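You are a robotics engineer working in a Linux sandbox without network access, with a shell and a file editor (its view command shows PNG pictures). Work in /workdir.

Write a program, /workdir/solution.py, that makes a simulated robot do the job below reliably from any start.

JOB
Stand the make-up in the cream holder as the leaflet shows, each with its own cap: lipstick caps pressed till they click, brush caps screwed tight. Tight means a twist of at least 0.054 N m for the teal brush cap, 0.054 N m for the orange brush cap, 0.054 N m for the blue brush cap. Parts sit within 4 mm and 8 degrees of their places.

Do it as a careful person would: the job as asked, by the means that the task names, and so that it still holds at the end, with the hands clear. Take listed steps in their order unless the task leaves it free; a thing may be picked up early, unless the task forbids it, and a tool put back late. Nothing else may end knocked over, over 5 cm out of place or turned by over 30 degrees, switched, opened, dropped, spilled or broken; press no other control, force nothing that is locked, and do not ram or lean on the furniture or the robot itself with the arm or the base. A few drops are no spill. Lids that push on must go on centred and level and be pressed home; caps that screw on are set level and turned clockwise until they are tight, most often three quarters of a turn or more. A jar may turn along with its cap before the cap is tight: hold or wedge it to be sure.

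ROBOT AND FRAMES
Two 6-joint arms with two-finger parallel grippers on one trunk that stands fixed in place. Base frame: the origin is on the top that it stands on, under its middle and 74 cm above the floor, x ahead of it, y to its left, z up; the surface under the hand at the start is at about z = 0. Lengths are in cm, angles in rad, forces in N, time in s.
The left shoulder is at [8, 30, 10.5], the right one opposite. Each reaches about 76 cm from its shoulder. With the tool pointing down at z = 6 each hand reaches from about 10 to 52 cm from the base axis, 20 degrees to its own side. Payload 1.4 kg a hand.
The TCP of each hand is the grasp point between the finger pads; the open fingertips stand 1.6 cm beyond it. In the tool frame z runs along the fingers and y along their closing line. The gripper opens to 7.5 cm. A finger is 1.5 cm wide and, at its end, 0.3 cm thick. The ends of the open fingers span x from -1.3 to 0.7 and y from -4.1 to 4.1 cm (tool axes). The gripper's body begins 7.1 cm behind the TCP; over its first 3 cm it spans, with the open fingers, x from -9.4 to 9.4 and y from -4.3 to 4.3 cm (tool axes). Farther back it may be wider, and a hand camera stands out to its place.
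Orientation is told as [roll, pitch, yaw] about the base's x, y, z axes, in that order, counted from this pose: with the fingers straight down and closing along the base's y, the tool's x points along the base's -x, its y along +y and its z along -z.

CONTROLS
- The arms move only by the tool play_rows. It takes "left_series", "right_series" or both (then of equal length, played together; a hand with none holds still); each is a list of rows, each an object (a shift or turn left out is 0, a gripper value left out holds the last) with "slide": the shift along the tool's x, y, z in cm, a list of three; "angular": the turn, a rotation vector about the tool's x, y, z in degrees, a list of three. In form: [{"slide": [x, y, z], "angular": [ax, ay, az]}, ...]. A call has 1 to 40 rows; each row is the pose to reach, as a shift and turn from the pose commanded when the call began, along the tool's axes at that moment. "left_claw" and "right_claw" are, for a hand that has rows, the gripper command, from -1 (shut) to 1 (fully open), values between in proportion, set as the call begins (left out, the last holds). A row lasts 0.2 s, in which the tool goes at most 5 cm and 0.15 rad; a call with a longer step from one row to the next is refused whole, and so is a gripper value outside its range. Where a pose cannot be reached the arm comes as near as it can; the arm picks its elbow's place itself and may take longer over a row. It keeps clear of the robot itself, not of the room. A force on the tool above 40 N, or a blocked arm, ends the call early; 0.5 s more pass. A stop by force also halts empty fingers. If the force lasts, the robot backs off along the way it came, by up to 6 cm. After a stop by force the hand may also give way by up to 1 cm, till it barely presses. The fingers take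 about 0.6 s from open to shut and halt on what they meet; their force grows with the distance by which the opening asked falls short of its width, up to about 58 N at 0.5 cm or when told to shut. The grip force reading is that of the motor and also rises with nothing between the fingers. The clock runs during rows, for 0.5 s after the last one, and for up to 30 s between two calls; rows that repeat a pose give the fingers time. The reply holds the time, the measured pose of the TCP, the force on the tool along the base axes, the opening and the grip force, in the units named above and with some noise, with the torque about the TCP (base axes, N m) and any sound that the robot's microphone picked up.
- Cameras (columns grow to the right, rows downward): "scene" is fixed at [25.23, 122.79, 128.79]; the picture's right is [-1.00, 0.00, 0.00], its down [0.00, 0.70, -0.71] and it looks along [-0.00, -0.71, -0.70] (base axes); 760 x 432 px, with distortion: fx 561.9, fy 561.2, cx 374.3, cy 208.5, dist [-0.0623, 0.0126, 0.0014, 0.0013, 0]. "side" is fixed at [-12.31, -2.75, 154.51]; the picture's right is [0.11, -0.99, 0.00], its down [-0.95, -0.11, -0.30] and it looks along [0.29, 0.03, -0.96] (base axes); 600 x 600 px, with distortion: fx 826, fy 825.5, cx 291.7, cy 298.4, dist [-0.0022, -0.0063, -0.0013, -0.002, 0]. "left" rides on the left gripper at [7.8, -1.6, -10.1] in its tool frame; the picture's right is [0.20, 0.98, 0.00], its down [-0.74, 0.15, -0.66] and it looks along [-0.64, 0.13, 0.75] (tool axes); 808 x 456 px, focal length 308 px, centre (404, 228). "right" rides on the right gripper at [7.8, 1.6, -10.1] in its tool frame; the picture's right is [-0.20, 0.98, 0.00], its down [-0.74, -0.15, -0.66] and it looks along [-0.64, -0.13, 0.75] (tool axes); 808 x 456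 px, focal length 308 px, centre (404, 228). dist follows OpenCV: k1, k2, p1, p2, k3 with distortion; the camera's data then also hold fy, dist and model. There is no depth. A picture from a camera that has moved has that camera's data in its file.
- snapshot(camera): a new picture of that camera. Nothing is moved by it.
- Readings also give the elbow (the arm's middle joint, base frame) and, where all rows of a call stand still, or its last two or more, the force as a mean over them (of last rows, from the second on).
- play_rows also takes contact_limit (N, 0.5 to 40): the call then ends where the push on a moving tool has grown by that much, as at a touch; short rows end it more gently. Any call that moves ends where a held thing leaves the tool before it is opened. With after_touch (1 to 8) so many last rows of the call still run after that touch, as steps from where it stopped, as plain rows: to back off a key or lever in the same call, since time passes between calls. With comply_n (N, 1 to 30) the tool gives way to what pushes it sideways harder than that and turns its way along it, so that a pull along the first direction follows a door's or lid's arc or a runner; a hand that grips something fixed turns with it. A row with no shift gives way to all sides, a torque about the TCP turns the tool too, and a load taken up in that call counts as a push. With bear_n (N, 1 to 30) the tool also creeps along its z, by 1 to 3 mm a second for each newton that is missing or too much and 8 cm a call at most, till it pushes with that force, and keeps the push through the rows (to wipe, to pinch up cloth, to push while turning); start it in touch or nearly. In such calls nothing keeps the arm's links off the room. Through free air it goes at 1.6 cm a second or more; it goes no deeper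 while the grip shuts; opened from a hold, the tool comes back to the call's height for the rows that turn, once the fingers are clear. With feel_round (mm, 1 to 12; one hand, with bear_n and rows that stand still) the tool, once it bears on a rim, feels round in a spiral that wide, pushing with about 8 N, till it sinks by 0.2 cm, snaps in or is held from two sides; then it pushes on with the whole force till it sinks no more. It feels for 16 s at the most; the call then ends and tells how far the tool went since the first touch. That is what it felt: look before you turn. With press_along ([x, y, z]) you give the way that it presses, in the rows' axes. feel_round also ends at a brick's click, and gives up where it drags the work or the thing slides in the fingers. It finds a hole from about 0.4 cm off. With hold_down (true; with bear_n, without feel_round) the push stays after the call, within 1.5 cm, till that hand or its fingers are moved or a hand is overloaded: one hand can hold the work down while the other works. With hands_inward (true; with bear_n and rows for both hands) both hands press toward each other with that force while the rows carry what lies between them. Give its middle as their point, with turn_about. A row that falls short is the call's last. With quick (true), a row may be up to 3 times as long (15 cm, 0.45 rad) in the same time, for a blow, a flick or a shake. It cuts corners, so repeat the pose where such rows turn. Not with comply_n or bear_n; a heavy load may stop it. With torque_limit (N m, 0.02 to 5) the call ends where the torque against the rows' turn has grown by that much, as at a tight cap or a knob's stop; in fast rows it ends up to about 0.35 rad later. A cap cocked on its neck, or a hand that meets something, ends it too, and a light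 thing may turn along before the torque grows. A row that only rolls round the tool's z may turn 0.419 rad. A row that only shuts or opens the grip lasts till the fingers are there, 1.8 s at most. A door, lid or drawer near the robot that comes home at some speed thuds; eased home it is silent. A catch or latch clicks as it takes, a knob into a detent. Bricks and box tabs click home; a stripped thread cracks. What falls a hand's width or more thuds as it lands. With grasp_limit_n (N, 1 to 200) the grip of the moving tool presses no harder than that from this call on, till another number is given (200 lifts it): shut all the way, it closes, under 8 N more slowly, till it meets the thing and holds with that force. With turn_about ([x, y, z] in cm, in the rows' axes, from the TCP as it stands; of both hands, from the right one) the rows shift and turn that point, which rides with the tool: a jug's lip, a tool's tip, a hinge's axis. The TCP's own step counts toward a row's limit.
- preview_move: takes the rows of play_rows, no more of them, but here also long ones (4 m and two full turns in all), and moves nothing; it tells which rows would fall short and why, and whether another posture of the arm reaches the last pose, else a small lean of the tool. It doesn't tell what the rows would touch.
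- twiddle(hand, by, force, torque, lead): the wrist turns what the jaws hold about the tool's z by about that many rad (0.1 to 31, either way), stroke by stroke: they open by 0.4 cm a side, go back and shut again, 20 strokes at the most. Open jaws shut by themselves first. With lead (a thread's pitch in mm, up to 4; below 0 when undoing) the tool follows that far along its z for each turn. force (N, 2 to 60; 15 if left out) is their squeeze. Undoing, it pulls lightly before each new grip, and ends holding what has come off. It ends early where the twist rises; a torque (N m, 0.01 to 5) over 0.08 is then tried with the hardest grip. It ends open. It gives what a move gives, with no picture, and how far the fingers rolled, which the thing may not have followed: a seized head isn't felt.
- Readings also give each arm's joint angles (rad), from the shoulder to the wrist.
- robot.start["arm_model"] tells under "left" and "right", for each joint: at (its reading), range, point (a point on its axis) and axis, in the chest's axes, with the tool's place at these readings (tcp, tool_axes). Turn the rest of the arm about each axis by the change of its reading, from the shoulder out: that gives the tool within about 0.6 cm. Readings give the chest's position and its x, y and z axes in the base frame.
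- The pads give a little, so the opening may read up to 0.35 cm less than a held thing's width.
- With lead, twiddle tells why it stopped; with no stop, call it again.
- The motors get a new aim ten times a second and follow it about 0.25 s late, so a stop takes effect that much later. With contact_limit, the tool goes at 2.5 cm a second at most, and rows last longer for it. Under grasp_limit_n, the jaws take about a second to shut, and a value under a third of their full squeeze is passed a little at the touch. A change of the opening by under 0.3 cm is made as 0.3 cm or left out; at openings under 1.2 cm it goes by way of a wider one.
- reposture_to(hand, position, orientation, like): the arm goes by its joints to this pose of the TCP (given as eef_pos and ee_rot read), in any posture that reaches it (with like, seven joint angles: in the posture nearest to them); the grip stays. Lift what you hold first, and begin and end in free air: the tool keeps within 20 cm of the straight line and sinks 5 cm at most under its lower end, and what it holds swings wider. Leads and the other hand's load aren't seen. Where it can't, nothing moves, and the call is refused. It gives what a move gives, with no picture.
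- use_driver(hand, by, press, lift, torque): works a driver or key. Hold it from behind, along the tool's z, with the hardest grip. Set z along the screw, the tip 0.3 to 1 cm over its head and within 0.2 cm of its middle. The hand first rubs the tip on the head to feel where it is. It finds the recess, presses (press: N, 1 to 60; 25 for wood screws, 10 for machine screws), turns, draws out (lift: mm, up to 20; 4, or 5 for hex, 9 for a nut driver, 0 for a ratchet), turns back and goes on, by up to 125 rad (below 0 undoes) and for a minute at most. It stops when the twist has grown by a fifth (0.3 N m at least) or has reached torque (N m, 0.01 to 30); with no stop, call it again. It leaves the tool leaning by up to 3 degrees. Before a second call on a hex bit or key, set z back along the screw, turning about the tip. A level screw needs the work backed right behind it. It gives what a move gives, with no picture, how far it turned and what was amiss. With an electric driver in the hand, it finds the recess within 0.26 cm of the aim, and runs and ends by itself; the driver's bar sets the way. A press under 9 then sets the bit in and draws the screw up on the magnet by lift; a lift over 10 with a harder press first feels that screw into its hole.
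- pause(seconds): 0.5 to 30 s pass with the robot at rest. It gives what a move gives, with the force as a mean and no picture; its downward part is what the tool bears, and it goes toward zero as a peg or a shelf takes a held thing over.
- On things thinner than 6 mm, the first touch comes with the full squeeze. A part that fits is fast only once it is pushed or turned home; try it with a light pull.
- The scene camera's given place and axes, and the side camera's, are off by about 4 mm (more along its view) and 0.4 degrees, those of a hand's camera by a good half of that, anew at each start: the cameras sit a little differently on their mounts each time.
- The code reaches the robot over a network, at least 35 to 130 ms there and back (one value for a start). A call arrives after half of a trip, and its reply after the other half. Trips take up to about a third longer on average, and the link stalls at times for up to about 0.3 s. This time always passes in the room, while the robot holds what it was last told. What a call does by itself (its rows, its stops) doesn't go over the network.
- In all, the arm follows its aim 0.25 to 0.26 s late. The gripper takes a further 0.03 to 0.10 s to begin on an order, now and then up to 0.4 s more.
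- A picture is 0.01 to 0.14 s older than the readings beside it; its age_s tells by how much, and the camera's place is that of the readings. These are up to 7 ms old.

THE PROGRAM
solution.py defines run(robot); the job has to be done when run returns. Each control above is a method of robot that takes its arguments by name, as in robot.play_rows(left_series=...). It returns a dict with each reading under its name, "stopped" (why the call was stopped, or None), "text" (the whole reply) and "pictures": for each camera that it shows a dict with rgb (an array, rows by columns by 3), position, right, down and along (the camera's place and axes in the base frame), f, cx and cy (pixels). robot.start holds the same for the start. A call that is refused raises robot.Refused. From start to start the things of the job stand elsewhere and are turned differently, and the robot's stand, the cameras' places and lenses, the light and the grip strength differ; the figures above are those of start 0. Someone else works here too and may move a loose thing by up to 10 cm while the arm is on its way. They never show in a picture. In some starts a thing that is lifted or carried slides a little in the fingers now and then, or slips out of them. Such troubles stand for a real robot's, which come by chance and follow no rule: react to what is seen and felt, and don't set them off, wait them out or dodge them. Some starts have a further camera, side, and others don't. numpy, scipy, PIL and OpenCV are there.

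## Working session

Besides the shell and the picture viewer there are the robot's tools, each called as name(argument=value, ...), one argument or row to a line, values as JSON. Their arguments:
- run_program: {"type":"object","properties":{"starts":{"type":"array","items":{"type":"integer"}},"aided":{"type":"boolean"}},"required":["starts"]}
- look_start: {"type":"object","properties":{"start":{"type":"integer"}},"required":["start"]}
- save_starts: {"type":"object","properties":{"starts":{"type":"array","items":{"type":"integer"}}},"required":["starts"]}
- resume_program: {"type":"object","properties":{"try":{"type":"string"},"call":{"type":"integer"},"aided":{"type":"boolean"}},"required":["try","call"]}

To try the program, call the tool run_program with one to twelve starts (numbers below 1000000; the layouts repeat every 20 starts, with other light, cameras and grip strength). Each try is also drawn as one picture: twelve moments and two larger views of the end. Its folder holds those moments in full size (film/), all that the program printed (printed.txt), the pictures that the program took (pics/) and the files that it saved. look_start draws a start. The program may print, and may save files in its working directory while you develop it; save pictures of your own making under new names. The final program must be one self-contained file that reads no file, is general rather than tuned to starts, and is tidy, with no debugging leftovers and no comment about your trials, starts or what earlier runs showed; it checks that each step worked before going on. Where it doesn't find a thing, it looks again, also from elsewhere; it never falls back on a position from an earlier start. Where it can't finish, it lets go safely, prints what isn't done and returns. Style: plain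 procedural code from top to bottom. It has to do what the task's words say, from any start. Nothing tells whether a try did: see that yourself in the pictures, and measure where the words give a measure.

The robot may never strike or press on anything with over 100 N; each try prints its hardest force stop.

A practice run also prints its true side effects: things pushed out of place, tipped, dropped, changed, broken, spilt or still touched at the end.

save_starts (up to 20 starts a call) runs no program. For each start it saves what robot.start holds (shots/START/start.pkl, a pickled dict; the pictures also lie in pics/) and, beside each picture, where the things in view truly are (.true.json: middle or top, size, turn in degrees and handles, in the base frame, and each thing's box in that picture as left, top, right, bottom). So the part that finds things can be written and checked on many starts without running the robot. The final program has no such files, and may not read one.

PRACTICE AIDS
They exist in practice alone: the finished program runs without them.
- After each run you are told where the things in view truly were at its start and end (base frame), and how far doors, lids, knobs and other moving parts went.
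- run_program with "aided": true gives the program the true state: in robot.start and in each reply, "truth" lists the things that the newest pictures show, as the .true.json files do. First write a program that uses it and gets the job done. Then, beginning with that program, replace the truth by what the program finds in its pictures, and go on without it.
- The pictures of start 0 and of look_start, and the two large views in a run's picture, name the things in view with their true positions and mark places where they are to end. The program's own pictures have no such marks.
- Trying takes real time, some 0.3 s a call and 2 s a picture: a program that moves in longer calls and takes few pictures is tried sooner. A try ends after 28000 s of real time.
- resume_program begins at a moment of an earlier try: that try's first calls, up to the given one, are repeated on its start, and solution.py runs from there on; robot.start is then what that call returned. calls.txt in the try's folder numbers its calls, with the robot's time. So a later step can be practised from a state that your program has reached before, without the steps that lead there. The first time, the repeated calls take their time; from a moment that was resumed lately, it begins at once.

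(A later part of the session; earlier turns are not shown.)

```bash
cd /workdir && cat src/3_move.py
```

```text
# ---------------------------------------------------------------- planning

def bearing(hand, point):
    away = point[:2] - job.arms[hand].points[0, :2]
    return np.arctan2(away[1], away[0])


def heading_of(tool):
    return np.arctan2(-tool[0, 1], tool[1, 1])


def tool_at(point, heading, tilt):
    """The tool with its fingertips round a point, leaning by tilt so that they point along heading."""
    return pose(point, heading * UP) @ pose(turn=(np.pi - tilt) * Y_AXIS) @ pose(-PINCH)


def posture(hand, tool):
    """The joint readings that truly put the tool there, and the room left to the joints' limits."""
    arm = job.arms[hand]
    angles = arm.zero.copy()
    ahead = bearing(hand, tool[:3, 3])
    angles[[0, 5]] = np.array([ahead, wrapped(heading_of(tool) - ahead)]) * arm.axes[[0, 5], 2]
    angles = solve(hand, inverse(foot(hand, job.state)) @ tool, angles)
    if angles is None:
        return arm.angles, -1.0
    both = np.array([angles - job.state[arm.slot], angles])
    return both[0], min((both - arm.limits[:, 0]).min(), (arm.limits[:, 1] - both).min())


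def within_reach(hand, tool):
    """The tool's pose, leaned outward as far as the wrist needs it."""
    axis, lean = pose(turn=bearing(hand, tool[:3, 3]) * UP)[:3, 1], 0.0
    while lean < 40 * DEG:
        leaned = moved(tool, np.r_[0, 0, 0, -lean * axis])
        room = posture(hand, leaned)[1]
        if room > 1.0 * DEG:
            return leaned
        lean += np.clip(0.8 * (2 * DEG - room), DEG, 6 * DEG)
    raise Trouble('a pose is out of reach')


def gripper(hand, opening):
    """Corners and faces of the convex pieces of a gripper with its camera."""
    box = np.array([[x, y, z] for x in (-2.4, 2.4) for y in (-2.4, 2.4) for z in (0.3, -3)])
    pieces = finger_bodies(opening) + [apply(job.arms[hand].mount, box)]
    return np.vstack(pieces), [hull(piece) for piece in pieces]


def clutter(*but):
    """Points on the upper edges of all things, but for the named ones."""
    return np.vstack([apply(where(thing.name), part.skin) for thing in known() for part in thing.parts
                      if thing.name not in but and chain(thing.name)[-1] == 'base'] + [[[0, 0, -9]]])


def clearance(tool, body, points):
    """How far the gripper keeps from these points and from what stands behind and beside the trays."""
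    corners, pieces = body
    x, y, z = apply(tool, corners).T
    local = apply(inverse(tool), points)
    return min(min(outside(faces, local).min() for faces in pieces), z.min(),
               (job.far + 5 + 0.3 * z - x).min(), np.maximum(job.wide - y, z - 8.5).min())


def awkwardness(hand, tools, body, points):
    """The cost of taking the tool through these poses; the first one is the lowest."""
    room = min(posture(hand, tool)[1] for tool in tools)
    gap = min(clearance(tool, body, points) for tool in tools)
    turn = wrapped(heading_of(tools[0]) - bearing(hand, tools[0][:3, 3]))
    return (max(6 - room / DEG, 0) ** 2 / 20 + 20 * (room < 0) + max(1.2 - gap, 0) ** 2 * 3 + 10 * (gap < 0.15)
            + 0.4 * turn ** 2)


def headings(hand, thing, T):
    """The headings from which the fingers can hold a thing that stands at T."""
    ahead = bearing(hand, T[:3, 3])
    if thing.kind == 'bottle':
        return ahead + wrapped(yaw_of(T) - ahead, np.pi / 2) + np.pi / 2 * np.arange(-1, 2)
    return ahead + np.arange(-90, 91, 15) * DEG


# ---------------------------------------------------------------- moving

def play(hand, readings, start=None, **options):
    """Play rows that lead to these readings of the tool's pose, from the present or a given one.

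    Tells why the call was stopped, and the number of the row that fell short (0 if none did).
    """
    arm = job.arms[hand]
    back = inverse(arm.read if start is None else start)
    steps = [difference(np.eye(4), back @ reading) for reading in readings]
    rows = [{'slide': step[:3].tolist(), 'angular': (step[3:] / DEG).tolist()} for step in steps]
    if 'opening' in options:
        options[hand + '_claw'] = float(np.clip(options.pop('opening') / 3.75 - 1, -1, 1))
    reply = job.robot.play_rows(**{hand + '_series': rows}, **options)
    take_reading(reply)
    short = re.search(r'out of reach.*?row (\d+)', reply['text'])
    arm.sent = arm.read if reply['stopped'] or short else arm.sent @ back @ readings[-1]
    job.clicked |= any(sound in reply.get('heard', '') for sound in ('snap', 'click'))
    return (reply['stopped'] or '').split(';')[0], int(short.group(1)) if short else 0


def play_through(hand, readings, **options):
    """Go through these readings in rows of a length that the robot takes."""
    for _ in range(12):
        rows = []
        for before, after in zip([job.arms[hand].read] + readings, readings):
            way = difference(before, after)
            count = int(max(np.linalg.norm(way[:3]) / 4.5, np.linalg.norm(way[3:]) / 0.13)) + 1
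            rows += [moved(before, way * (k + 1) / count) for k in range(count)]
        stopped, short = play(hand, rows[:38] + rows[:38][-1:], **options)
        if stopped:
            raise Trouble(stopped)
        readings = rows[short or 38:]
        if not readings:
            return
    raise Trouble('the way is out of reach')


def go_back(hand, sent):
    """Return to an earlier command, which also takes off any push built up since."""
    arm = job.arms[hand]
    way = difference(arm.read, arm.read @ inverse(arm.sent) @ sent)
    count = int(np.linalg.norm(way[:3]) / 0.7) + 2
    play_through(hand, [moved(arm.read, way * (k + 1) / count) for k in range(count)])


def reading_for(hand, tool):
    return forward(hand, posture(hand, tool)[0])[0]


def glide(hand, *tools, pace=3.0, **options):
    """Take the tool in straight lines through these poses."""
    readings, start = [], where(hand)
    for tool in tools:
        way = difference(start, tool)
        count = int(max(np.linalg.norm(way[:3]) / pace, np.linalg.norm(way[3:]) / 0.11) * 1.3) + 1
        for share in np.arange(1, count + 1) / count:
            eased = share - np.sin(2 * np.pi * share) / 25
            readings.append(reading_for(hand, within_reach(hand, moved(start, eased * way))))
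        start = tool
    play_through(hand, readings, **options)


def settle(hand, tool):
    """Come to rest at a pose nearby. A dying wiggle of all joints takes out their friction."""
    angles = posture(hand, tool)[0] - job.arms[hand].slack
    wiggle = np.array([0.7, 1, -1, 1, 1, 1]) * DEG
    sizes = (0, 0.5, -0.45, 0.4, -0.35, 0.3, -0.25, 0.2, -0.15, 0.1, -0.05, 0)
    play_through(hand, [forward(hand, angles + size * wiggle)[0] for size in sizes])


def set_opening(hand, opening, **options):
    play(hand, [job.arms[hand].read] * 2, opening=opening, **options)


def held(hand):
    return next((thing for thing in known() if thing.parent == hand), None)


def travel(hand, tool, **options):
    """Go up, over all that stands near the way, and down to a pose."""
    start, thing = where(hand), held(hand)
    hang = 2.0
    if thing:
        hang = max(hang, start[2, 3] - apply(where(thing.name), thing.low * UP)[2])
    line = np.linspace(start[:2, 3], tool[:2, 3], 20)
    points = clutter()
    near = np.linalg.norm(points[:, None, :2] - line, axis=2).min(1) < 9
    height = max(points[near, 2].max(initial=RACK_TOP) + 1.8 + hang, tool[2, 3])
    stops = [raised(start, max(height - start[2, 3], 0)), raised(tool, height - tool[2, 3]), tool]
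    glide(hand, *stops, **options)
```

```bash
cd /workdir && cat src/4_job.py
```

```text
# ---------------------------------------------------------------- finding the things

def viewpoint(hand, x, y, z=16.0, turn=0.0):
    point = np.array([x, y, z])
    return within_reach(hand, tool_at(point, bearing(hand, point) + turn, 0))


def park(hand):
    travel(hand, viewpoint(hand, 24, 30 * job.arms[hand].side, 15), opening=7.5)


def work_with(hand):
    """One hand works at a time, while the other waits at its side."""
    if job.working not in (None, hand):
        park(job.working)
    job.working = hand


def tour(hand):
    """Places from which to look over this hand's side of the table."""
    side = job.arms[hand].side
    return [(x, where('holder')[1, 3] + (20 + y) * side) for x, y in (
        (37, 0), (32, 3), (27, 0), (23, -3), (41, -4), (30, -7), (36, 8), (25, 8), (21, 3), (33, -2))]


def forget(thing):
    thing.parent, thing.last, thing.sightings = None, None, 0


def survey(hand):
    """Find the holder, which also tells the arm's offsets, and then the things on this hand's side."""
    work_with(hand)
    side, holder = job.arms[hand].side, job.things['holder']
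    expected = holder.last
    forget(holder)
    for number, (x, y) in enumerate(((25, 13), (30, 7), (23, 3), (21, 18), (36, 6), (31, -3), (34, 16), (24, -7))):
        spot = np.array([x, y * side])
        if expected is not None:
            ahead = bearing(hand, expected) + (-1) ** number * 0.9
            spot = expected - 5 * np.array([np.cos(ahead), np.sin(ahead)])
        glide(hand, viewpoint(hand, *spot, 17))
        look(hand, [holder])
        expected = holder.last
        if not holder.match:
            forget(holder)
        if holder.sightings > 1:
            break
    else:
        raise Trouble('the holder was not found')
    own = [thing for thing in job.things.values() if thing.hand == hand and thing is not holder]
    for x, y in tour(hand):
        glide(hand, viewpoint(hand, x, y))
        look(hand, own)
        for thing in own:
            if thing.match == 0 and thing.sightings < 2:
                forget(thing)
        if all(thing.sightings > 1 for thing in own):
            break


def find_again(hand, thing):
    """Look for a lost thing round the place where it was last, then all over this hand's side."""
    work_with(hand)
    spots = tour(hand)
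    if thing.last is not None:
        spots = [thing.last + step for step in ((0, 0), (-5, 4), (-5, -4), (4, -6), (4, 6))] + spots
    for x, y in spots:
        travel(hand, viewpoint(hand, np.clip(x, 18, job.far - 4), y, 14), opening=7.5)
        look(hand, [thing])
        if thing.parent:
            return
    raise Trouble('it was not found')


# ---------------------------------------------------------------- choosing grips

def seat_of(thing):
    """What a thing belongs in or on, and its pose in that frame."""
    if thing.kind in ('bottle', 'lipstick'):
        return 'holder', pose([*(BOTTLES | LIPSTICKS)[thing.colour], SOCKET_FLOOR])
    owner = job.things[thing.colour + (' lipstick' if thing.kind == 'lid' else ' bottle')]
    return owner.name, pose((owner.parts[0].high + thing.stand_off) * UP)


def entry_of(thing):
    """The height over its seat at which a thing's lower end meets the top of what takes it."""
    owner, seat = seat_of(thing)
    return job.things[owner].parts[-1].high - seat[2, 3] - thing.low


def gap_of(thing, state=None):
    """How high a thing is over its seat."""
    owner, seat = seat_of(thing)
    return (inverse(where(owner, state) @ seat) @ where(thing.name, state))[2, 3]


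def seated(thing, heading, height=0.0):
    """The pose of a thing at some height over its seat."""
    owner, seat = seat_of(thing)
    T = where(owner) @ seat
    if thing.kind == 'bottle':
        heading += wrapped(yaw_of(T) - heading, np.pi / 2)
    return pose(T[:3, 3] + height * UP, heading * UP)


def best_placing(hand, thing, grip):
    """The cost and the heading of the handiest way to seat a thing whose pose in the tool is grip."""
    body, points = gripper(hand, thing.width + 1.2), clutter(thing.name, seat_of(thing)[0], 'holder')
    heights = (0, entry_of(thing) + 1)
    return min((awkwardness(hand, [seated(thing, heading, height) @ inverse(grip) for height in heights], body, points),
                heading) for heading in headings(hand, thing, seated(thing, 0)))


def best_grasp(hand, thing):
    """The heading and tilt that suit both the picking and the seating of a thing."""
    T, body, points = where(thing.name), gripper(hand, thing.width + 1.8), clutter(thing.name)
    point, heights = apply(T, thing.pinch * UP), (0, 1.5 - thing.low)
    options = []
    for tilt in np.arange(4, 41, 4) * DEG:
        cost, heading = min((awkwardness(hand, [tool_at(point + height * UP, heading, tilt) for height in heights],
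                                         body, points), heading) for heading in headings(hand, thing, T))
        cost += best_placing(hand, thing, inverse(tool_at(thing.pinch * UP, 0, tilt)))[0] + 3 * tilt ** 2
        options.append((cost, heading, tilt))
        if cost > min(options)[0] + 0.3 and min(options)[0] < 1:
            break
    note('grasp', thing.name, np.round(np.array(min(options)) / [1, DEG, DEG], 1))
    return min(options)[1:]


def best_stroke(hand, cap):
    """The worth, the tilt and the first and last heading of the best clockwise stroke on a cap."""
    point = apply(seated(cap, 0), cap.pinch * UP)
    body, points = gripper(hand, cap.width + 1.4), clutter(cap.name, seat_of(cap)[0], 'holder')
    options = [(-9.0, 0.0, 0.0, 0.0)]
    for tilt in np.arange(0, 33, 4) * DEG:
        free = []
        for heading in bearing(hand, point) + np.arange(90, -91, -10) * DEG:
            tool = tool_at(point, heading, tilt)
            fine = posture(hand, tool)[1] > 3 * DEG and clearance(tool, body, points) > 0.6
            free = (free + [heading])[-13:] if fine else []
            if free:
                turn = abs(wrapped((free[0] + heading) / 2 - bearing(hand, point)))
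                options.append((free[0] - heading - 2 * tilt - 0.05 * turn, tilt, free[0], heading))
    return max(options)


# ---------------------------------------------------------------- the steps

def steer(hand, aim, point, within):
    """Look and correct till a point of the tool is within some cm of where aim() wants it."""
    for number in range(7):
        look(hand)
        tool, target = where(hand), aim()
        error = apply(target, point) - apply(tool, point)
        turn = np.linalg.norm(difference(tool, target)[3:])
        note('steer', error.round(2), round(turn / DEG, 1))
        if np.hypot(*error[:2]) < within * (1 + number / 5) and abs(error[2]) < 0.35 and turn < 2 * DEG:
            return
        if np.hypot(*error[:2]) > 2.5 or turn > 25 * DEG:
            raise Trouble('the goal has moved')
        settle(hand, target)


def gripping(hand, thing):
    return abs(job.arms[hand].opening - thing.width) < 0.45


def pick(hand, thing):
    """Take a standing thing by its upper part and lift it."""
    def aim(height):
        T = where(thing.name)
        turn = wrapped(yaw_of(T) - heading, np.pi / 2) if thing.kind == 'bottle' else 0
        return within_reach(hand, tool_at(apply(T, thing.pinch * UP) + height * UP, heading + turn, tilt))

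    above = thing.high - thing.pinch + 1.3
    for _ in range(4):
        planned = where(thing.name)
        heading, tilt = best_grasp(hand, thing)
        travel(hand, aim(max(above + 1.5, 10.5 - planned[2, 3] - thing.pinch)), opening=thing.width + 1.8,
               grasp_limit_n=20)
        look(hand)
        if not thing.match:
            raise Trouble('it is not where it was')
        change = difference(planned, where(thing.name))
        if np.hypot(*change[:2]) < 1.2 and abs(change[5]) < 0.2:
            break
    glide(hand, aim(above), pace=1)
    steer(hand, lambda: aim(above), PINCH, 0.3)
    glide(hand, aim(0), pace=1, contact_limit=12)
    steer(hand, lambda: aim(0), PINCH, 0.16)
    T = inverse(where(hand)) @ where(thing.name)
    thing.home = where(thing.name)
    set_opening(hand, 0)
    note('grip', felt(hand))
    if not gripping(hand, thing):
        raise Trouble('the grip missed')
    grip = pose(T[:3, 3] * [1, 0, 1], np.arctan2(T[0, 2], T[2, 2]) * Y_AXIS)
    fit_grip(take_picture(hand), thing, grip)
    note('regrip', thing.match, difference(grip, inverse(where(hand)) @ where(thing.name))[:3].round(2))
    glide(hand, raised(where(hand), 1.5 - thing.low), pace=1)
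    look(hand)


def insert(hand, thing):
    """Carry a thing to its seat and lower it.

    Its distance from the camera is known least well. Where it catches on the rim, that height
    tells the distance; it is then lifted and aimed anew.
    """
    def grip():
        return pose(nearer) @ inverse(where(hand)) @ where(thing.name)

    def aim(height, aside=(0, 0)):
        return seated(thing, heading, height) @ pose([*aside, 0]) @ inverse(grip())

    def gap():
        return gap_of(thing) + where(hand)[2, :3] @ nearer

    entry, nearer = entry_of(thing), np.zeros(3)
    for _ in range(4):
        planned = seated(thing, 0)
        heading = best_placing(hand, thing, grip())[1]
        travel(hand, aim(entry + 3.5))
        look(hand)
        if not gripping(hand, thing):
            raise Trouble('it has left the fingers')
        change = difference(planned, seated(thing, 0))
        if np.hypot(*change[:2]) < 1.2 and abs(change[5]) < 0.2:
            break
    glide(hand, aim(entry + 1), pace=1)
    for aside in ((0, 0), (0, 0), (0, 0), (0.2, 0), (-0.2, 0), (0, 0.2), (0, -0.2)):
        tip = apply(grip(), thing.low * UP)
        steer(hand, lambda: aim(entry + 0.9, aside), tip, 0.08)
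        hover = job.arms[hand].sent
        for _ in range(8):
            height = max(gap() - 1.6, -0.7)
            glide(hand, aim(height, aside), pace=0.4)
            look(hand)
            note('lowered', round(height, 2), offs(thing), felt(hand))
            if height < -0.3 or gap() > height + 0.6:
                break
        if gap() < 0.45:
            return
        if abs(gap() - entry) < 1:
            sight = unit(mount(hand)[:3, 3] - tip)
            nearer = nearer + sight * (entry - 0.15 - gap()) / (where(hand)[2, :3] @ sight)
            note('touch', nearer.round(2))
        go_back(hand, hover)
    raise Trouble('it does not go into its place')


def press(hand):
    """Push straight down, harder and harder, till a click is heard; then take the push off."""
    arm = job.arms[hand]
    set_opening(hand, 0, grasp_limit_n=40)
    start, sent = arm.read, arm.sent
    down = start[:3, :3] @ -where(hand)[2, :3]
    force = np.zeros(3)
    for _ in range(14):
        if job.clicked or force[2] > 31:
            break
        target = pose(arm.read[:3, 3] - start[:3, 3] + 0.8 * down + 0.1 * force * [1, 1, 0]) @ start
        if any(play(hand, [moved(arm.read, difference(arm.read, target) / 2)] + [target] * 3)):
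            break
        force = np.array(job.reply.get(hand + '_mean force', job.reply[hand + '_wrist_force']))
        note('press', force, (arm.read[:3, 3] - start[:3, 3]).round(2), job.clicked)
    go_back(hand, sent)
    note('eased', felt(hand))
    if not job.clicked:
        raise Trouble('it did not click')


def let_go(hand, thing):
    """Open the fingers, rise, and make sure that the thing stands in its seat."""
    owner, seat = seat_of(thing)
    set_opening(hand, thing.width + 1.4)
    put(thing, owner, seat, [0.05, 0.05, 0.3, 1.5 * DEG, 1.5 * DEG, 2 * DEG])
    glide(hand, raised(where(hand), thing.high - thing.pinch + 2), pace=1)
    look(hand)
    note('seated', thing.match, offs(thing))
    if not thing.match:
        glide(hand, raised(where(hand), 3))
        look(hand)
    if not thing.match or gap_of(thing) > 0.6:
        raise Trouble('it is not in its seat')


def twists(hand, path):
    """Follow a path of readings in short calls, and tell the twist about the upright after each."""
    for k in range(0, len(path) - 1, 4):
        rows = path[k + 1:k + 5]
        stopped, short = play(hand, rows + rows[-1:], start=path[k], torque_limit=TWIST)
        if stopped and 'torque' not in stopped:
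            raise Trouble(stopped)
        if short:
            return
        yield np.inf if stopped else job.reply[hand + '_torque'][2]


def screw(cap):
    """Turn a cap clockwise, stroke by stroke, till it twice resists with well over the twist asked for.

    A stroke with open fingers tells beforehand what the wrist reads when it turns nothing.
    """
    def aim(heading, height=0.0):
        return tool_at(apply(seated(cap, 0, height), cap.pinch * UP), heading, tilt)

    def arc(start, end, step, height):
        angles = np.linspace(start, end, 4 * int(abs(end - start) / step / 4 + 1) + 1)
        return [reading_for(hand, aim(heading, height * (k > 0))) for k, heading in enumerate(angles)]

    strokes = {hand: best_stroke(hand, cap) for hand in HANDS}
    hand = max(HANDS, key=lambda hand: strokes[hand][0] + 0.5 * (hand == job.working))
    _, tilt, first, last = strokes[hand]
    note('stroke', hand, np.round(np.array(strokes[hand]) / DEG))
    if first - last < 25 * DEG:
        raise Trouble('there is no room to turn it')
    work_with(hand)
    above = cap.high - cap.pinch + 1.5
    travel(hand, within_reach(hand, aim(first, above + 1.5)), opening=cap.width + 1.4, grasp_limit_n=28)
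    steer(hand, lambda: within_reach(hand, aim(first, above)), PINCH, 0.3)
    glide(hand, aim(first), pace=1, contact_limit=12)
    steer(hand, lambda: aim(first), PINCH, 0.25)
    idle = min(np.median([0, *twists(hand, arc(first, last, 4 * DEG, 0))]), 0.2)
    note('idle', idle)
    resisted = 0
    for _ in range(int(6 * np.pi / (first - last))):
        play_through(hand, arc(heading_of(where(hand)), first, 6 * DEG, 0))
        steer(hand, lambda: aim(first), PINCH, 0.2)
        set_opening(hand, 0)
        if not gripping(hand, cap):
            raise Trouble('the grip missed')
        for twist in twists(hand, arc(first, last, 4 * DEG, -0.6)):
            resisted = resisted + 1 if twist - idle > 1.6 * TWIST else 0
            note('twist', twist, resisted, felt(hand))
            if resisted == 2:
                break
        set_opening(hand, cap.width + 1.4)
        put(cap, *seat_of(cap), [0.03, 0.03, 0.3, 0.01, 0.01, 0.01])
        if resisted == 2:
            break
    glide(hand, raised(where(hand), above + 0.5), pace=1)
    look(hand)
    note('screwed', cap.match, offs(cap))
    if resisted < 2 or (cap.match and gap_of(cap) > -cap.stand_off / 2):
        raise Trouble('it is not screwed down')


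def put_back(hand, thing):
    """Set a held thing down where it was taken."""
    def aim(height):
        return within_reach(hand, raised(thing.home, height) @ inverse(where(thing.name)) @ where(hand))

    travel(hand, aim(1.5 - thing.low))
    steer(hand, lambda: aim(1.5 - thing.low), PINCH, 0.1)
    glide(hand, aim(-0.4), pace=0.5)
    set_opening(hand, thing.width + 1.8)
    put(thing, 'base', thing.home, [0.3, 0.3, 0.1, 0.002, 0.002, 0.1])
    glide(hand, raised(where(hand), thing.high - thing.pinch + 2), pace=1)


def fit_in(thing):
    """One try at bringing a thing to its seat, from whatever state it is in, and closing it."""
    hand = thing.hand
    if not thing.parent:
        find_again(hand, thing)
    if thing.parent != seat_of(thing)[0]:
        work_with(hand)
        if thing.parent == 'base':
            pick(hand, thing)
        job.clicked = False
        insert(hand, thing)
        if thing.kind == 'lid':
            press(hand)
        let_go(hand, thing)
    if thing.kind == 'brush':
        screw(thing)


def recover(thing):
    """After trouble, keep a thing that is still held. Else open, rise and see whether it is in its seat."""
    hand = job.working
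    if not thing.parent or (thing.parent == hand and gripping(hand, thing)):
        return
    thing.last = where(thing.name)[:2, 3]
    if np.hypot(*(thing.last - seated(thing, 0)[:2, 3])) < 1.5:
        put(thing, *seat_of(thing), [0.05, 0.05, 0.3, 1.5 * DEG, 1.5 * DEG, 2 * DEG])
    else:
        thing.parent = None
    set_opening(hand, thing.width + 1.8)
    glide(hand, raised(where(hand), max(14 - where(hand)[2, 3], 0)))
    if thing.parent:
        look(hand)
        if thing.match == 0:
            thing.parent = None
        elif gap_of(thing) > 0.6 or (thing.kind == 'lid' and not job.clicked):
            put(thing, 'base', where(thing.name), [0.2, 0.2, 0.2, DEG, DEG, DEG])


def attempt(step, *arguments):
    """Run a step and tell whether it went well."""
    try:
        step(*arguments)
        return True
    except (Trouble, job.robot.Refused) as trouble:
        print(f'{step.__name__}', *(getattr(argument, 'name', argument) for argument in arguments), f'- {trouble}')
        note('TROUBLE', step.__name__, trouble)
        return False


def run(robot):
    set_up(robot)
    for hand in HANDS:
        fit_mount(hand, develop(robot.start['pictures'][hand]))
    if all(attempt(survey, hand) or attempt(survey, hand) for hand in HANDS[::-1]):
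        points = clutter()
        job.far, job.wide = min(points[:, 0].max() + 1, 47), points[:, 1].max() + 4
        job.things['holder'].done = True
    for kind in ('bottle', 'brush', 'lipstick', 'lid'):
        for thing in job.things.values():
            if thing.kind != kind or not job.things[seat_of(thing)[0]].done:
                continue
            for _ in range(5):
                thing.done = attempt(fit_in, thing)
                if thing.done:
                    break
                attempt(recover, thing)
            if thing.parent in HANDS:
                attempt(put_back, thing.parent, thing)
    attempt(park, job.working)
    undone = [thing.name for thing in job.things.values() if not thing.done and thing.kind != 'holder']
    print('Not done: ' + ', '.join(undone) if undone else 'All done.')
```

```bash
cd /workdir && cat dbg.py && cat rp.py && cat st.py && cat ed.py && cat build.py && ls runs | tail -30
```

```text
import pickle as _pickle, traceback as _tb, time as _time
np.set_printoptions(linewidth=220, suppress=True, precision=3)
_notes = []
def note(*a):
    _notes.append(f'[{len(getattr(job.robot,"log",[]))-1}] ' + ' '.join(str(x) for x in a))
class _Log:
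    def __init__(s, robot):
        s.r = robot; s.start = robot.start; s.Refused = robot.Refused; s.log = [('start', {}, robot.start)]
    def __getattr__(s, n):
        def f(**k):
            o = getattr(s.r, n)(**k)
            c = dict(o)
            if c.get('pictures'): c['pictures'] = {h: dict(p, rgb=cv2.imencode('.png', p['rgb'])[1]) for h, p in c['pictures'].items()}
            s.log.append((n, k, c))
            if n != 'snapshot':
                extra = [l for l in o['text'].split('\n') if not l.startswith(('t:', 'left_', 'right_', 'chest', 'right joints', 'left joints', 'truth'))]
                if extra or o.get('stopped'): note('REPLY', n, o.get('stopped'), extra)
            return o
        return f
def felt(hand):
    r=job.reply; return f"F{r[hand+'_wrist_force']} M{r[hand+'_torque']} w{r[hand+'_gripper_width']} g{r[hand+'_gripper_force']}"
def offs(t):
    owner, seat = seat_of(t); T=inverse(where(owner)) @ where(t.name)
    return f'{(T[:3,3]-seat[:3,3]).round(2)} lean {lean_of(T)/DEG:.1f}'
def true(*words):
    L=job.robot.log[-1][2].get('truth') or []
    if isinstance(L,dict): L=L.get('things',L)
    return ' | '.join(f"{t['name'][:12]} {t['centre']} y{t['yaw']} t{t['tilt']}" for t in L if any(w in t['name'] for w in words))
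_look = look
def look(hand, wanted=()):
    T = where(hand); v = _look(hand, wanted); d = difference(T, where(hand))
    note('   look', hand[0], d[:3].round(2), (d[3:] / DEG).round(1), ' '.join(f'{t.name[:2]}{t.kind[:3]}:{t.match:.2f}' for t in known() if t.match is not None))
    if getattr(job, 'hook', None): job.hook(v)
    return v
_run = run
def run(robot):
    R = _Log(robot)
    try:
        _run(R)
    except Exception:
        print(_tb.format_exc()[-900:]); note(_tb.format_exc())
    finally:
        if type(robot).__name__ != 'Replay':
            _pickle.dump(R.log, open('log.pkl', 'wb')); open('notes.txt', 'w').write('\n'.join(_notes) + '\n')
"""Replay a logged run offline: python rp.py RUN call call ... -> overlays in v/a.png"""
import sys,glob,pickle,importlib.util,cv2,numpy as np
from util import sheet
def logof(run):
    L=pickle.load(open(glob.glob(f'/workdir/runs/{run}*/log.pkl')[0],'rb'));return L
def dec(o):
    o=dict(o)
    if o.get('pictures'): o['pictures']={h:dict(p,rgb=cv2.imdecode(p['rgb'],1) if p['rgb'].ndim<3 else p['rgb']) for h,p in o['pictures'].items()}
    return o
class Done(BaseException): pass
class Replay:
    Refused=ValueError
    def __init__(s,L,last=1e9): s.L=L;s.i=0;s.start=L[0][2];s.last=last
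    def __getattr__(s,n):
        def f(**k):
            s.i+=1
            if s.i>=len(s.L) or s.i>s.last: raise Done
            if s.L[s.i][0]!=n: print('diverged at',s.i,n,s.L[s.i][0]);raise Done
            return dec(s.L[s.i][2])
        return f
def module(path):
    sp=importlib.util.spec_from_file_location('sol',path);m=importlib.util.module_from_spec(sp);sp.loader.exec_module(m);return m
def overlay(m,view,g=1.7,s=2):
    o=cv2.resize(np.clip(view.rgb*g,0,255).astype('uint8'),None,fx=s,fy=s,interpolation=cv2.INTER_CUBIC)
    B=m.screens(view.hand)
    for t in m.known():
        T=m.inverse(m.camera(view.hand))@m.where(t.name);rows,col,sh=m.visible(view,t,T,B)
        if len(rows)<3: continue
        px,n=m.draw(view,T,rows);e,f=m.find_edges(view,px,n,col,2)
        for u,ok in zip(px,f&(abs(((e-px)*n).sum(1))<1)):
            cv2.circle(o,tuple((((u+.5)*s-.5)*8).round().astype(int)),6,(0,255,0) if ok else (255,0,0),-1,cv2.LINE_AA,3)
    return o
if __name__=='__main__':
    run=sys.argv[1];want=[int(a) for a in sys.argv[2:] if a.isdigit()];full='full' in sys.argv
    m=module('solution.py' if 'new' in sys.argv else glob.glob(f'runs/{run}*/solution.py')[0]);R=Replay(logof(run),max(want));ims=[]
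    def hook(v):
        if R.i in want:
            o=overlay(m,v,s=1.15) if full else overlay(m,v,s=2)[:620,500:1120].copy()
            cv2.putText(o,str(R.i),(5,25),0,.8,(255,255,0),2);ims.append(o)
    m.job.hook=hook
    try: m.run(R)
    except Done: pass
    if 'notes' in sys.argv: print('\n'.join(m._notes))
    sheet(ims,2 if full else 3,'v/a.png')
import sys,re,glob,numpy as np
for d in sorted(sum([glob.glob(f'runs/{a}*') for a in sys.argv[1:]],[])):
    try: L=open(d+'/notes.txt').read().split('\n')
    except: continue
    out=[];name=None
    for l in L:
        if ' grasp ' in l: name=l.split('grasp ')[1].split(' [')[0];reg=None;low=[];st=0
        elif ' regrip ' in l: reg=[float(x) for x in re.findall(r'-?\d+\.\d*',l.split('regrip')[1])]
        elif ' steer ' in l and name: st+=1
        elif ' lowered ' in l: low.append([float(x) for x in re.findall(r'-?\d+\.\d*',l.split('lowered')[1])])
        elif ' seated ' in l and low:
            f=low[-1];jam=sum(1 for x in low if x[3]>x[0]+.6 and x[3]>.45)
            w=name.split();out.append(f"{w[0][:2]}{w[1][:3]}{'C' if len(w)>2 and w[1][0]=='l' else ''} {reg[3]:+.2f}/{f[3]:+.2f}"+'J'*jam)
    print(d[5:],' '.join(out))
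def sub(f,a,b):
    s=open(f).read(); assert s.count(a)==1,(f,a,s.count(a)); open(f,'w').write(s.replace(a,b))
def between(f,a,b,new):
    s=open(f).read(); i=s.index(a); j=s.index(b,i+1) if b else len(s); open(f,'w').write(s[:i]+new+s[j:])
M,S,V,J='src/1_model.py','src/2_see.py','src/3_move.py','src/4_job.py'
import glob,sys
core=''.join(open(f).read() for f in sorted(glob.glob('/workdir/src/[0-9]_*.py')))
open('/workdir/core.py','w').write(core)
extra=''.join(open(f).read() for f in sys.argv[1:])
open('/workdir/solution.py','w').write(core+extra)
009_start4
010_start4
011_start4
012_start4
013_start0
013_start19
013_start7
014_start0
015_start0
016_start1
016_start2
016_start3
016_start7
017_start10
017_start11
017_start3
017_start4
017_start5
017_start6
017_start8
017_start9
018_start11
018_start12
018_start13
018_start14
018_start15
018_start16
018_start17
018_start18
018_start8
```

```bash
cd /workdir && cat runs/018_start8/printed.txt | cut -c1-200 | head -40; grep -n "TROUBLE\|grasp\|stroke" runs/018_start8/notes.txt | cut -c1-200
```

```text
fit_in orange bottle - it does not go into its place
fit_in orange bottle - it does not go into its place
fit_in orange bottle - it does not go into its place
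fit_in orange bottle - it does not go into its place
fit_in orange brush cap - the grip missed
fit_in orange brush cap - it was not found
fit_in orange brush cap - it was not found
fit_in orange brush cap - it was not found
fit_in orange brush cap - it was not found
Not done: orange brush cap
13:[25] grasp teal bottle [ 1.4 -6.5 20. ]
36:[50] grasp blue bottle [  0.3 -70.2   4. ]
56:[73] grasp orange bottle [ 0.4  2.9 12. ]
135:[148] TROUBLE fit_in it does not go into its place
200:[207] TROUBLE fit_in it does not go into its place
265:[268] TROUBLE fit_in it does not go into its place
334:[335] TROUBLE fit_in it does not go into its place
350:[353] grasp teal brush cap [  0.  -20.7   4. ]
374:[380] stroke right [120.   0.  93. -27.]
440:[461] grasp blue brush cap [  0. -10.   4.]
466:[490] stroke right [120.   0. 114.  -6.]
528:[567] grasp orange brush cap [0.  1.2 4. ]
554:[596] stroke right [120.   0. 105. -15.]
578:[629] TROUBLE fit_in the grip missed
595:[662] TROUBLE fit_in it was not found
611:[692] TROUBLE fit_in it was not found
627:[722] TROUBLE fit_in it was not found
643:[752] TROUBLE fit_in it was not found
644:[753] grasp red lipstick [  0.5 -50.   24. ]
668:[780] grasp pink lipstick [  0.3 -35.8  12. ]
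688:[803] grasp purple lipstick [  0.  -43.7   4. ]
708:[827] grasp red lipstick cap [  0.  -12.9   4. ]
734:[856] grasp pink lipstick cap [  0.  -27.9   4. ]
763:[888] grasp purple lipstick cap [0.  3.6 4. ]
```

```bash
cd /workdir && sed -n 528,596p runs/018_start8/notes.txt | cut -c1-210
```

```text
[567] grasp orange brush cap [0.  1.2 4. ]
[569]    look r [-0.04  0.09  0.05] [0.1 0.  0.1] orbru:0.90
[571]    look r [-0.    0.    0.06] [-0.  -0.1  0. ] orbru:0.91
[571] steer [-0.07 -0.12 -0.42] 0.3
[573]    look r [-0.02 -0.02  0.01] [-0.  0. -0.] orbru:0.91
[573] steer [-0.04  0.15  0.22] 0.4
[575]    look r [ 0.01  0.04 -0.01] [ 0.  -0.   0.1] orbru:0.88
[575] steer [-0.07  0.06 -0.13] 0.3
[576] grip F[-4.0, 0.4, 0.8] M[0.02, -0.01, -0.02] w1.78 g16.4
[577] regrip 0.9655172413793104 [-0.08 -0.01 -0.12]
[579]    look r [0. 0. 0.] [0. 0. 0.] orbru:1.00
[581]    look r [ 0.02 -0.04 -0.03] [ 0.1  0.1 -0.1] hohol:0.98 tebot:1.00 blbot:0.94 blbru:1.00 orbot:0.83 orbru:0.82 relip:0.92 pilip:0.86 pulip:0.81
[583]    look r [-0.04 -0.01  0.  ] [-0.1  0.1  0. ] hohol:0.98 tebot:1.00 tebru:0.80 blbot:0.95 blbru:0.90 orbot:0.79 orbru:0.96 relip:0.93 pilip:0.83 pulip:0.82
[583] steer [-0.16  0.03 -0.03] 0.5
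[585]    look r [ 0.    0.03 -0.  ] [ 0.1 -0.1  0.1] hohol:0.99 tebot:1.00 tebru:0.80 blbot:0.97 blbru:1.00 orbot:0.80 orbru:0.93 relip:0.90 pilip:0.85 pulip:0.81
[585] steer [ 0.04 -0.08 -0.01] 0.6
[587]    look r [ 0.08 -0.07 -0.01] [-0.  -0.1 -0.2] hohol:0.96 tebot:1.00 tebru:0.77 blbot:0.92 blbru:1.00 orbot:0.80 orbru:0.97 relip:0.90 pilip:0.82 pulip:0.83
[587] lowered 4.21 [ 0.04 -0.02  4.33] lean 0.7 F[1.3, 0.8, 0.5] M[-0.01, 0.01, -0.02] w1.78 g16.6
[589]    look r [-0.    0.05  0.03] [ 0.1 -0.1  0.1] hohol:0.94 tebot:0.96 tebru:0.82 blbot:0.89 blbru:1.00 orbot:0.69 orbru:0.96 relip:0.93 pilip:0.77 pulip:0.79
[589] lowered 2.73 [ 0.09 -0.06  2.72] lean 0.5 F[1.3, 1.4, 1.2] M[-0.06, 0.03, 0.02] w1.78 g16.2
[591]    look r [-0.01  0.01  0.  ] [-0.  0. -0.] hohol:0.93 tebot:1.00 tebru:0.74 blbot:0.91 blbru:0.97 orbot:0.76 orbru:0.95 relip:0.94 pilip:0.78 pulip:0.79
[591] lowered 1.12 [ 0.09 -0.05  1.24] lean 0.6 F[0.3, 0.0, 1.9] M[-0.03, 0.03, -0.04] w1.78 g16.2
[593]    look r [-0.06  0.06 -0.02] [0.  0.1 0.1] hohol:0.93 tebot:1.00 tebru:0.72 blbot:0.92 blbru:0.94 orbot:0.85 orbru:0.92 relip:0.94 pilip:0.78 pulip:0.77
[593] lowered -0.36 [ 0.01 -0.02 -0.1 ] lean 0.8 F[0.2, 0.4, 3.9] M[-0.07, 0.01, -0.01] w1.78 g16.1
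[596]    look r [ 0.04 -0.05 -0.04] [-0.  -0.1 -0.1] hohol:0.94 tebot:0.98 tebru:0.82 blbot:0.92 blbru:1.00 orbot:0.80 orbru:0.85 relip:0.92 pilip:0.87 pulip:0.82
[596] seated 0.8529411764705882 [0.03 0.01 0.03] lean 0.4
[596] stroke right [120.   0. 105. -15.]
[598]    look r [ 0.03 -0.03  0.03] [ 0.1 -0.1  0. ] hohol:0.94 tebot:0.78 blbot:0.78 blbru:0.92 orbot:0.64 orbru:0.92
[598] steer [-0.2   0.06 -1.8 ] 0.7
[600]    look r [-0.03  0.04 -0.01] [-0.1  0.   0.1] hohol:0.97 tebot:0.90 blbot:0.92 blbru:0.93 orbot:0.70 orbru:0.93
[600] steer [0.14 0.06 0.08] 0.6
[602]    look r [0.01 0.02 0.01] [-0. -0.  0.] hohol:0.97 tebot:0.93 blbru:0.81 orbot:0.74 orbru:0.90
[602] steer [ 0.02 -0.05 -0.19] 0.2
[610] idle 0.01
[612]    look r [-0.03  0.01 -0.  ] [ 0.   0.  -0.1] hohol:0.95 tebot:1.00 blbru:0.81 orbot:0.70 orbru:0.86
[612] steer [-0.01  0.09 -0.01] 1.1
[614] twist 0.01 0 F[-0.8, -0.9, 3.7] M[0.05, 0.04, 0.01] w1.75 g28.3
[615] twist 0.0 0 F[-0.5, -0.6, 4.4] M[0.02, 0.04, 0.0] w1.75 g27.4
[616] twist 0.04 0 F[-1.3, 0.7, 4.4] M[0.0, 0.05, 0.04] w1.75 g27.7
[617] twist -0.01 0 F[-0.6, -0.1, 3.4] M[0.0, 0.03, -0.01] w1.75 g27.9
[618] twist 0.0 0 F[0.3, 0.7, 2.2] M[-0.05, 0.04, 0.0] w1.75 g27.9
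[619] twist 0.03 0 F[-0.1, -0.1, 2.9] M[-0.04, 0.01, 0.03] w1.75 g28.1
[620] twist 0.03 0 F[0.6, 0.2, 1.0] M[-0.03, 0.02, 0.03] w1.75 g28.1
[621] twist -0.02 0 F[2.4, 2.6, 2.7] M[-0.04, 0.01, -0.02] w1.75 g28.0
[624]    look r [ 0.1  -0.03 -0.01] [-0.  -0.1 -0.1] hohol:0.98 tebot:0.71 orbot:0.49 orbru:0.86
[624] steer [-0.39  0.78  2.37] 1.1
[626]    look r [-0.05  0.    0.02] [-0.   0.   0.1] hohol:0.95 tebot:1.00 orbot:0.48 orbru:0.00
[626] steer [ 0.03 -0.64  2.24] 0.6
[628]    look r [ 0.03 -0.06  0.01] [-0.  -0.  -0.2] hohol:0.96 tebot:0.95 orbot:0.50 orbru:0.00
[628] steer [-0.01 -0.02  0.01] 0.1
[629] TROUBLE fit_in the grip missed
[632]    look r [-0.01  0.02  0.01] [0.1 0.  0. ] hohol:0.96 tebot:0.97 orbot:0.50 orbru:0.00
[634]    look r [-0.04  0.03 -0.01] [0.  0.  0.2] hohol:0.93 tebot:0.98 blbot:0.97 blbru:1.00 orbot:0.00
[636]    look r [-0.04 -0.01  0.  ] [-0.1 -0.1 -0.1] hohol:0.98 tebot:0.91 tebru:0.78 blbot:0.97 blbru:0.97 orbot:0.00 relip:0.92 pilip:0.87 pulip:0.83
[638]    look r [0.04 0.01 0.01] [ 0.2 -0.1  0.1] hohol:0.90 tebot:0.97 tebru:0.71 blbot:1.00 blbru:0.97 orbot:0.00 relip:0.92 relid:0.95 pulid:0.94
[640]    look r [ 0.01 -0.02 -0.01] [ 0.   0.2 -0.1] hohol:0.92 tebot:1.00 blbru:0.93 orbot:0.00 relip:0.90 pilip:0.75 pulip:0.70 pulid:0.98
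[642]    look r [-0.02  0.01 -0.06] [0.  0.1 0.1] hohol:0.92 orbot:0.00 pilip:0.87 pulip:0.82
[644]    look r [0. 0. 0.] [0. 0. 0.] 
[646]    look r [ 0.03  0.04 -0.03] [0.1 0.  0. ] pilid:1.00
[648]    look r [ 0.04 -0.03  0.04] [ 0.1 -0.1 -0.3] hohol:1.00 relid:0.91 pilid:0.97 pulid:0.98
[650]    look r [ 0.02 -0.03  0.04] [-0.1 -0.2  0.1] hohol:0.95 tebot:0.92 tebru:0.93 orbot:0.00 relid:0.83 pilid:0.95 pulid:0.98
[652]    look r [0. 0. 0.] [0. 0. 0.] 
[654]    look r [-0.01  0.02 -0.04] [-0.   0.2 -0. ] hohol:0.91 orbot:0.00 relid:0.95 pilid:1.00 pulid:0.97
[656]    look r [0. 0. 0.] [0. 0. 0.] 
[658]    look r [ 0.01  0.02 -0.  ] [0.2 0.  0.1] relid:0.98 pilid:1.00
[660]    look r [ 0.01 -0.04  0.  ] [-0.1 -0.1 -0. ] relid:0.90 pilid:0.97 pulid:0.93
[662]    look r [-0.   -0.01 -0.04] [-0.   0.1  0. ] pilid:1.00
[662] TROUBLE fit_in it was not found
[664]    look r [-0.03 -0.01  0.08] [ 0.  -0.2  0. ] hohol:0.93 tebot:0.98 tebru:0.85 blbot:0.98 blbru:1.00 orbot:0.00
```

```bash
cd /workdir && python rp.py 018_start8 612 624 626 628 632 638 && ls runs/018_start8 && grep -n "^62[0-9]" runs/018_start8/calls.txt | cut -c1-250
```

```text
fit_in orange bottle - it does not go into its place
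fit_in orange bottle - it does not go into its place
fit_in orange bottle - it does not go into its place
fit_in orange bottle - it does not go into its place
fit_in orange brush cap - the grip missed
calls.txt
film
film.png
log.pkl
notes.txt
pics
printed.txt
solution.py
620:620 968.9 s play_rows
621:621 970.8 s play_rows
622:622 972.4 s play_rows
623:623 978.1 s play_rows
624:624 978.2 s snapshot
625:625 981.7 s play_rows
626:626 981.8 s snapshot
627:627 985.5 s play_rows
628:628 985.5 s snapshot
629:629 988.2 s play_rows
```

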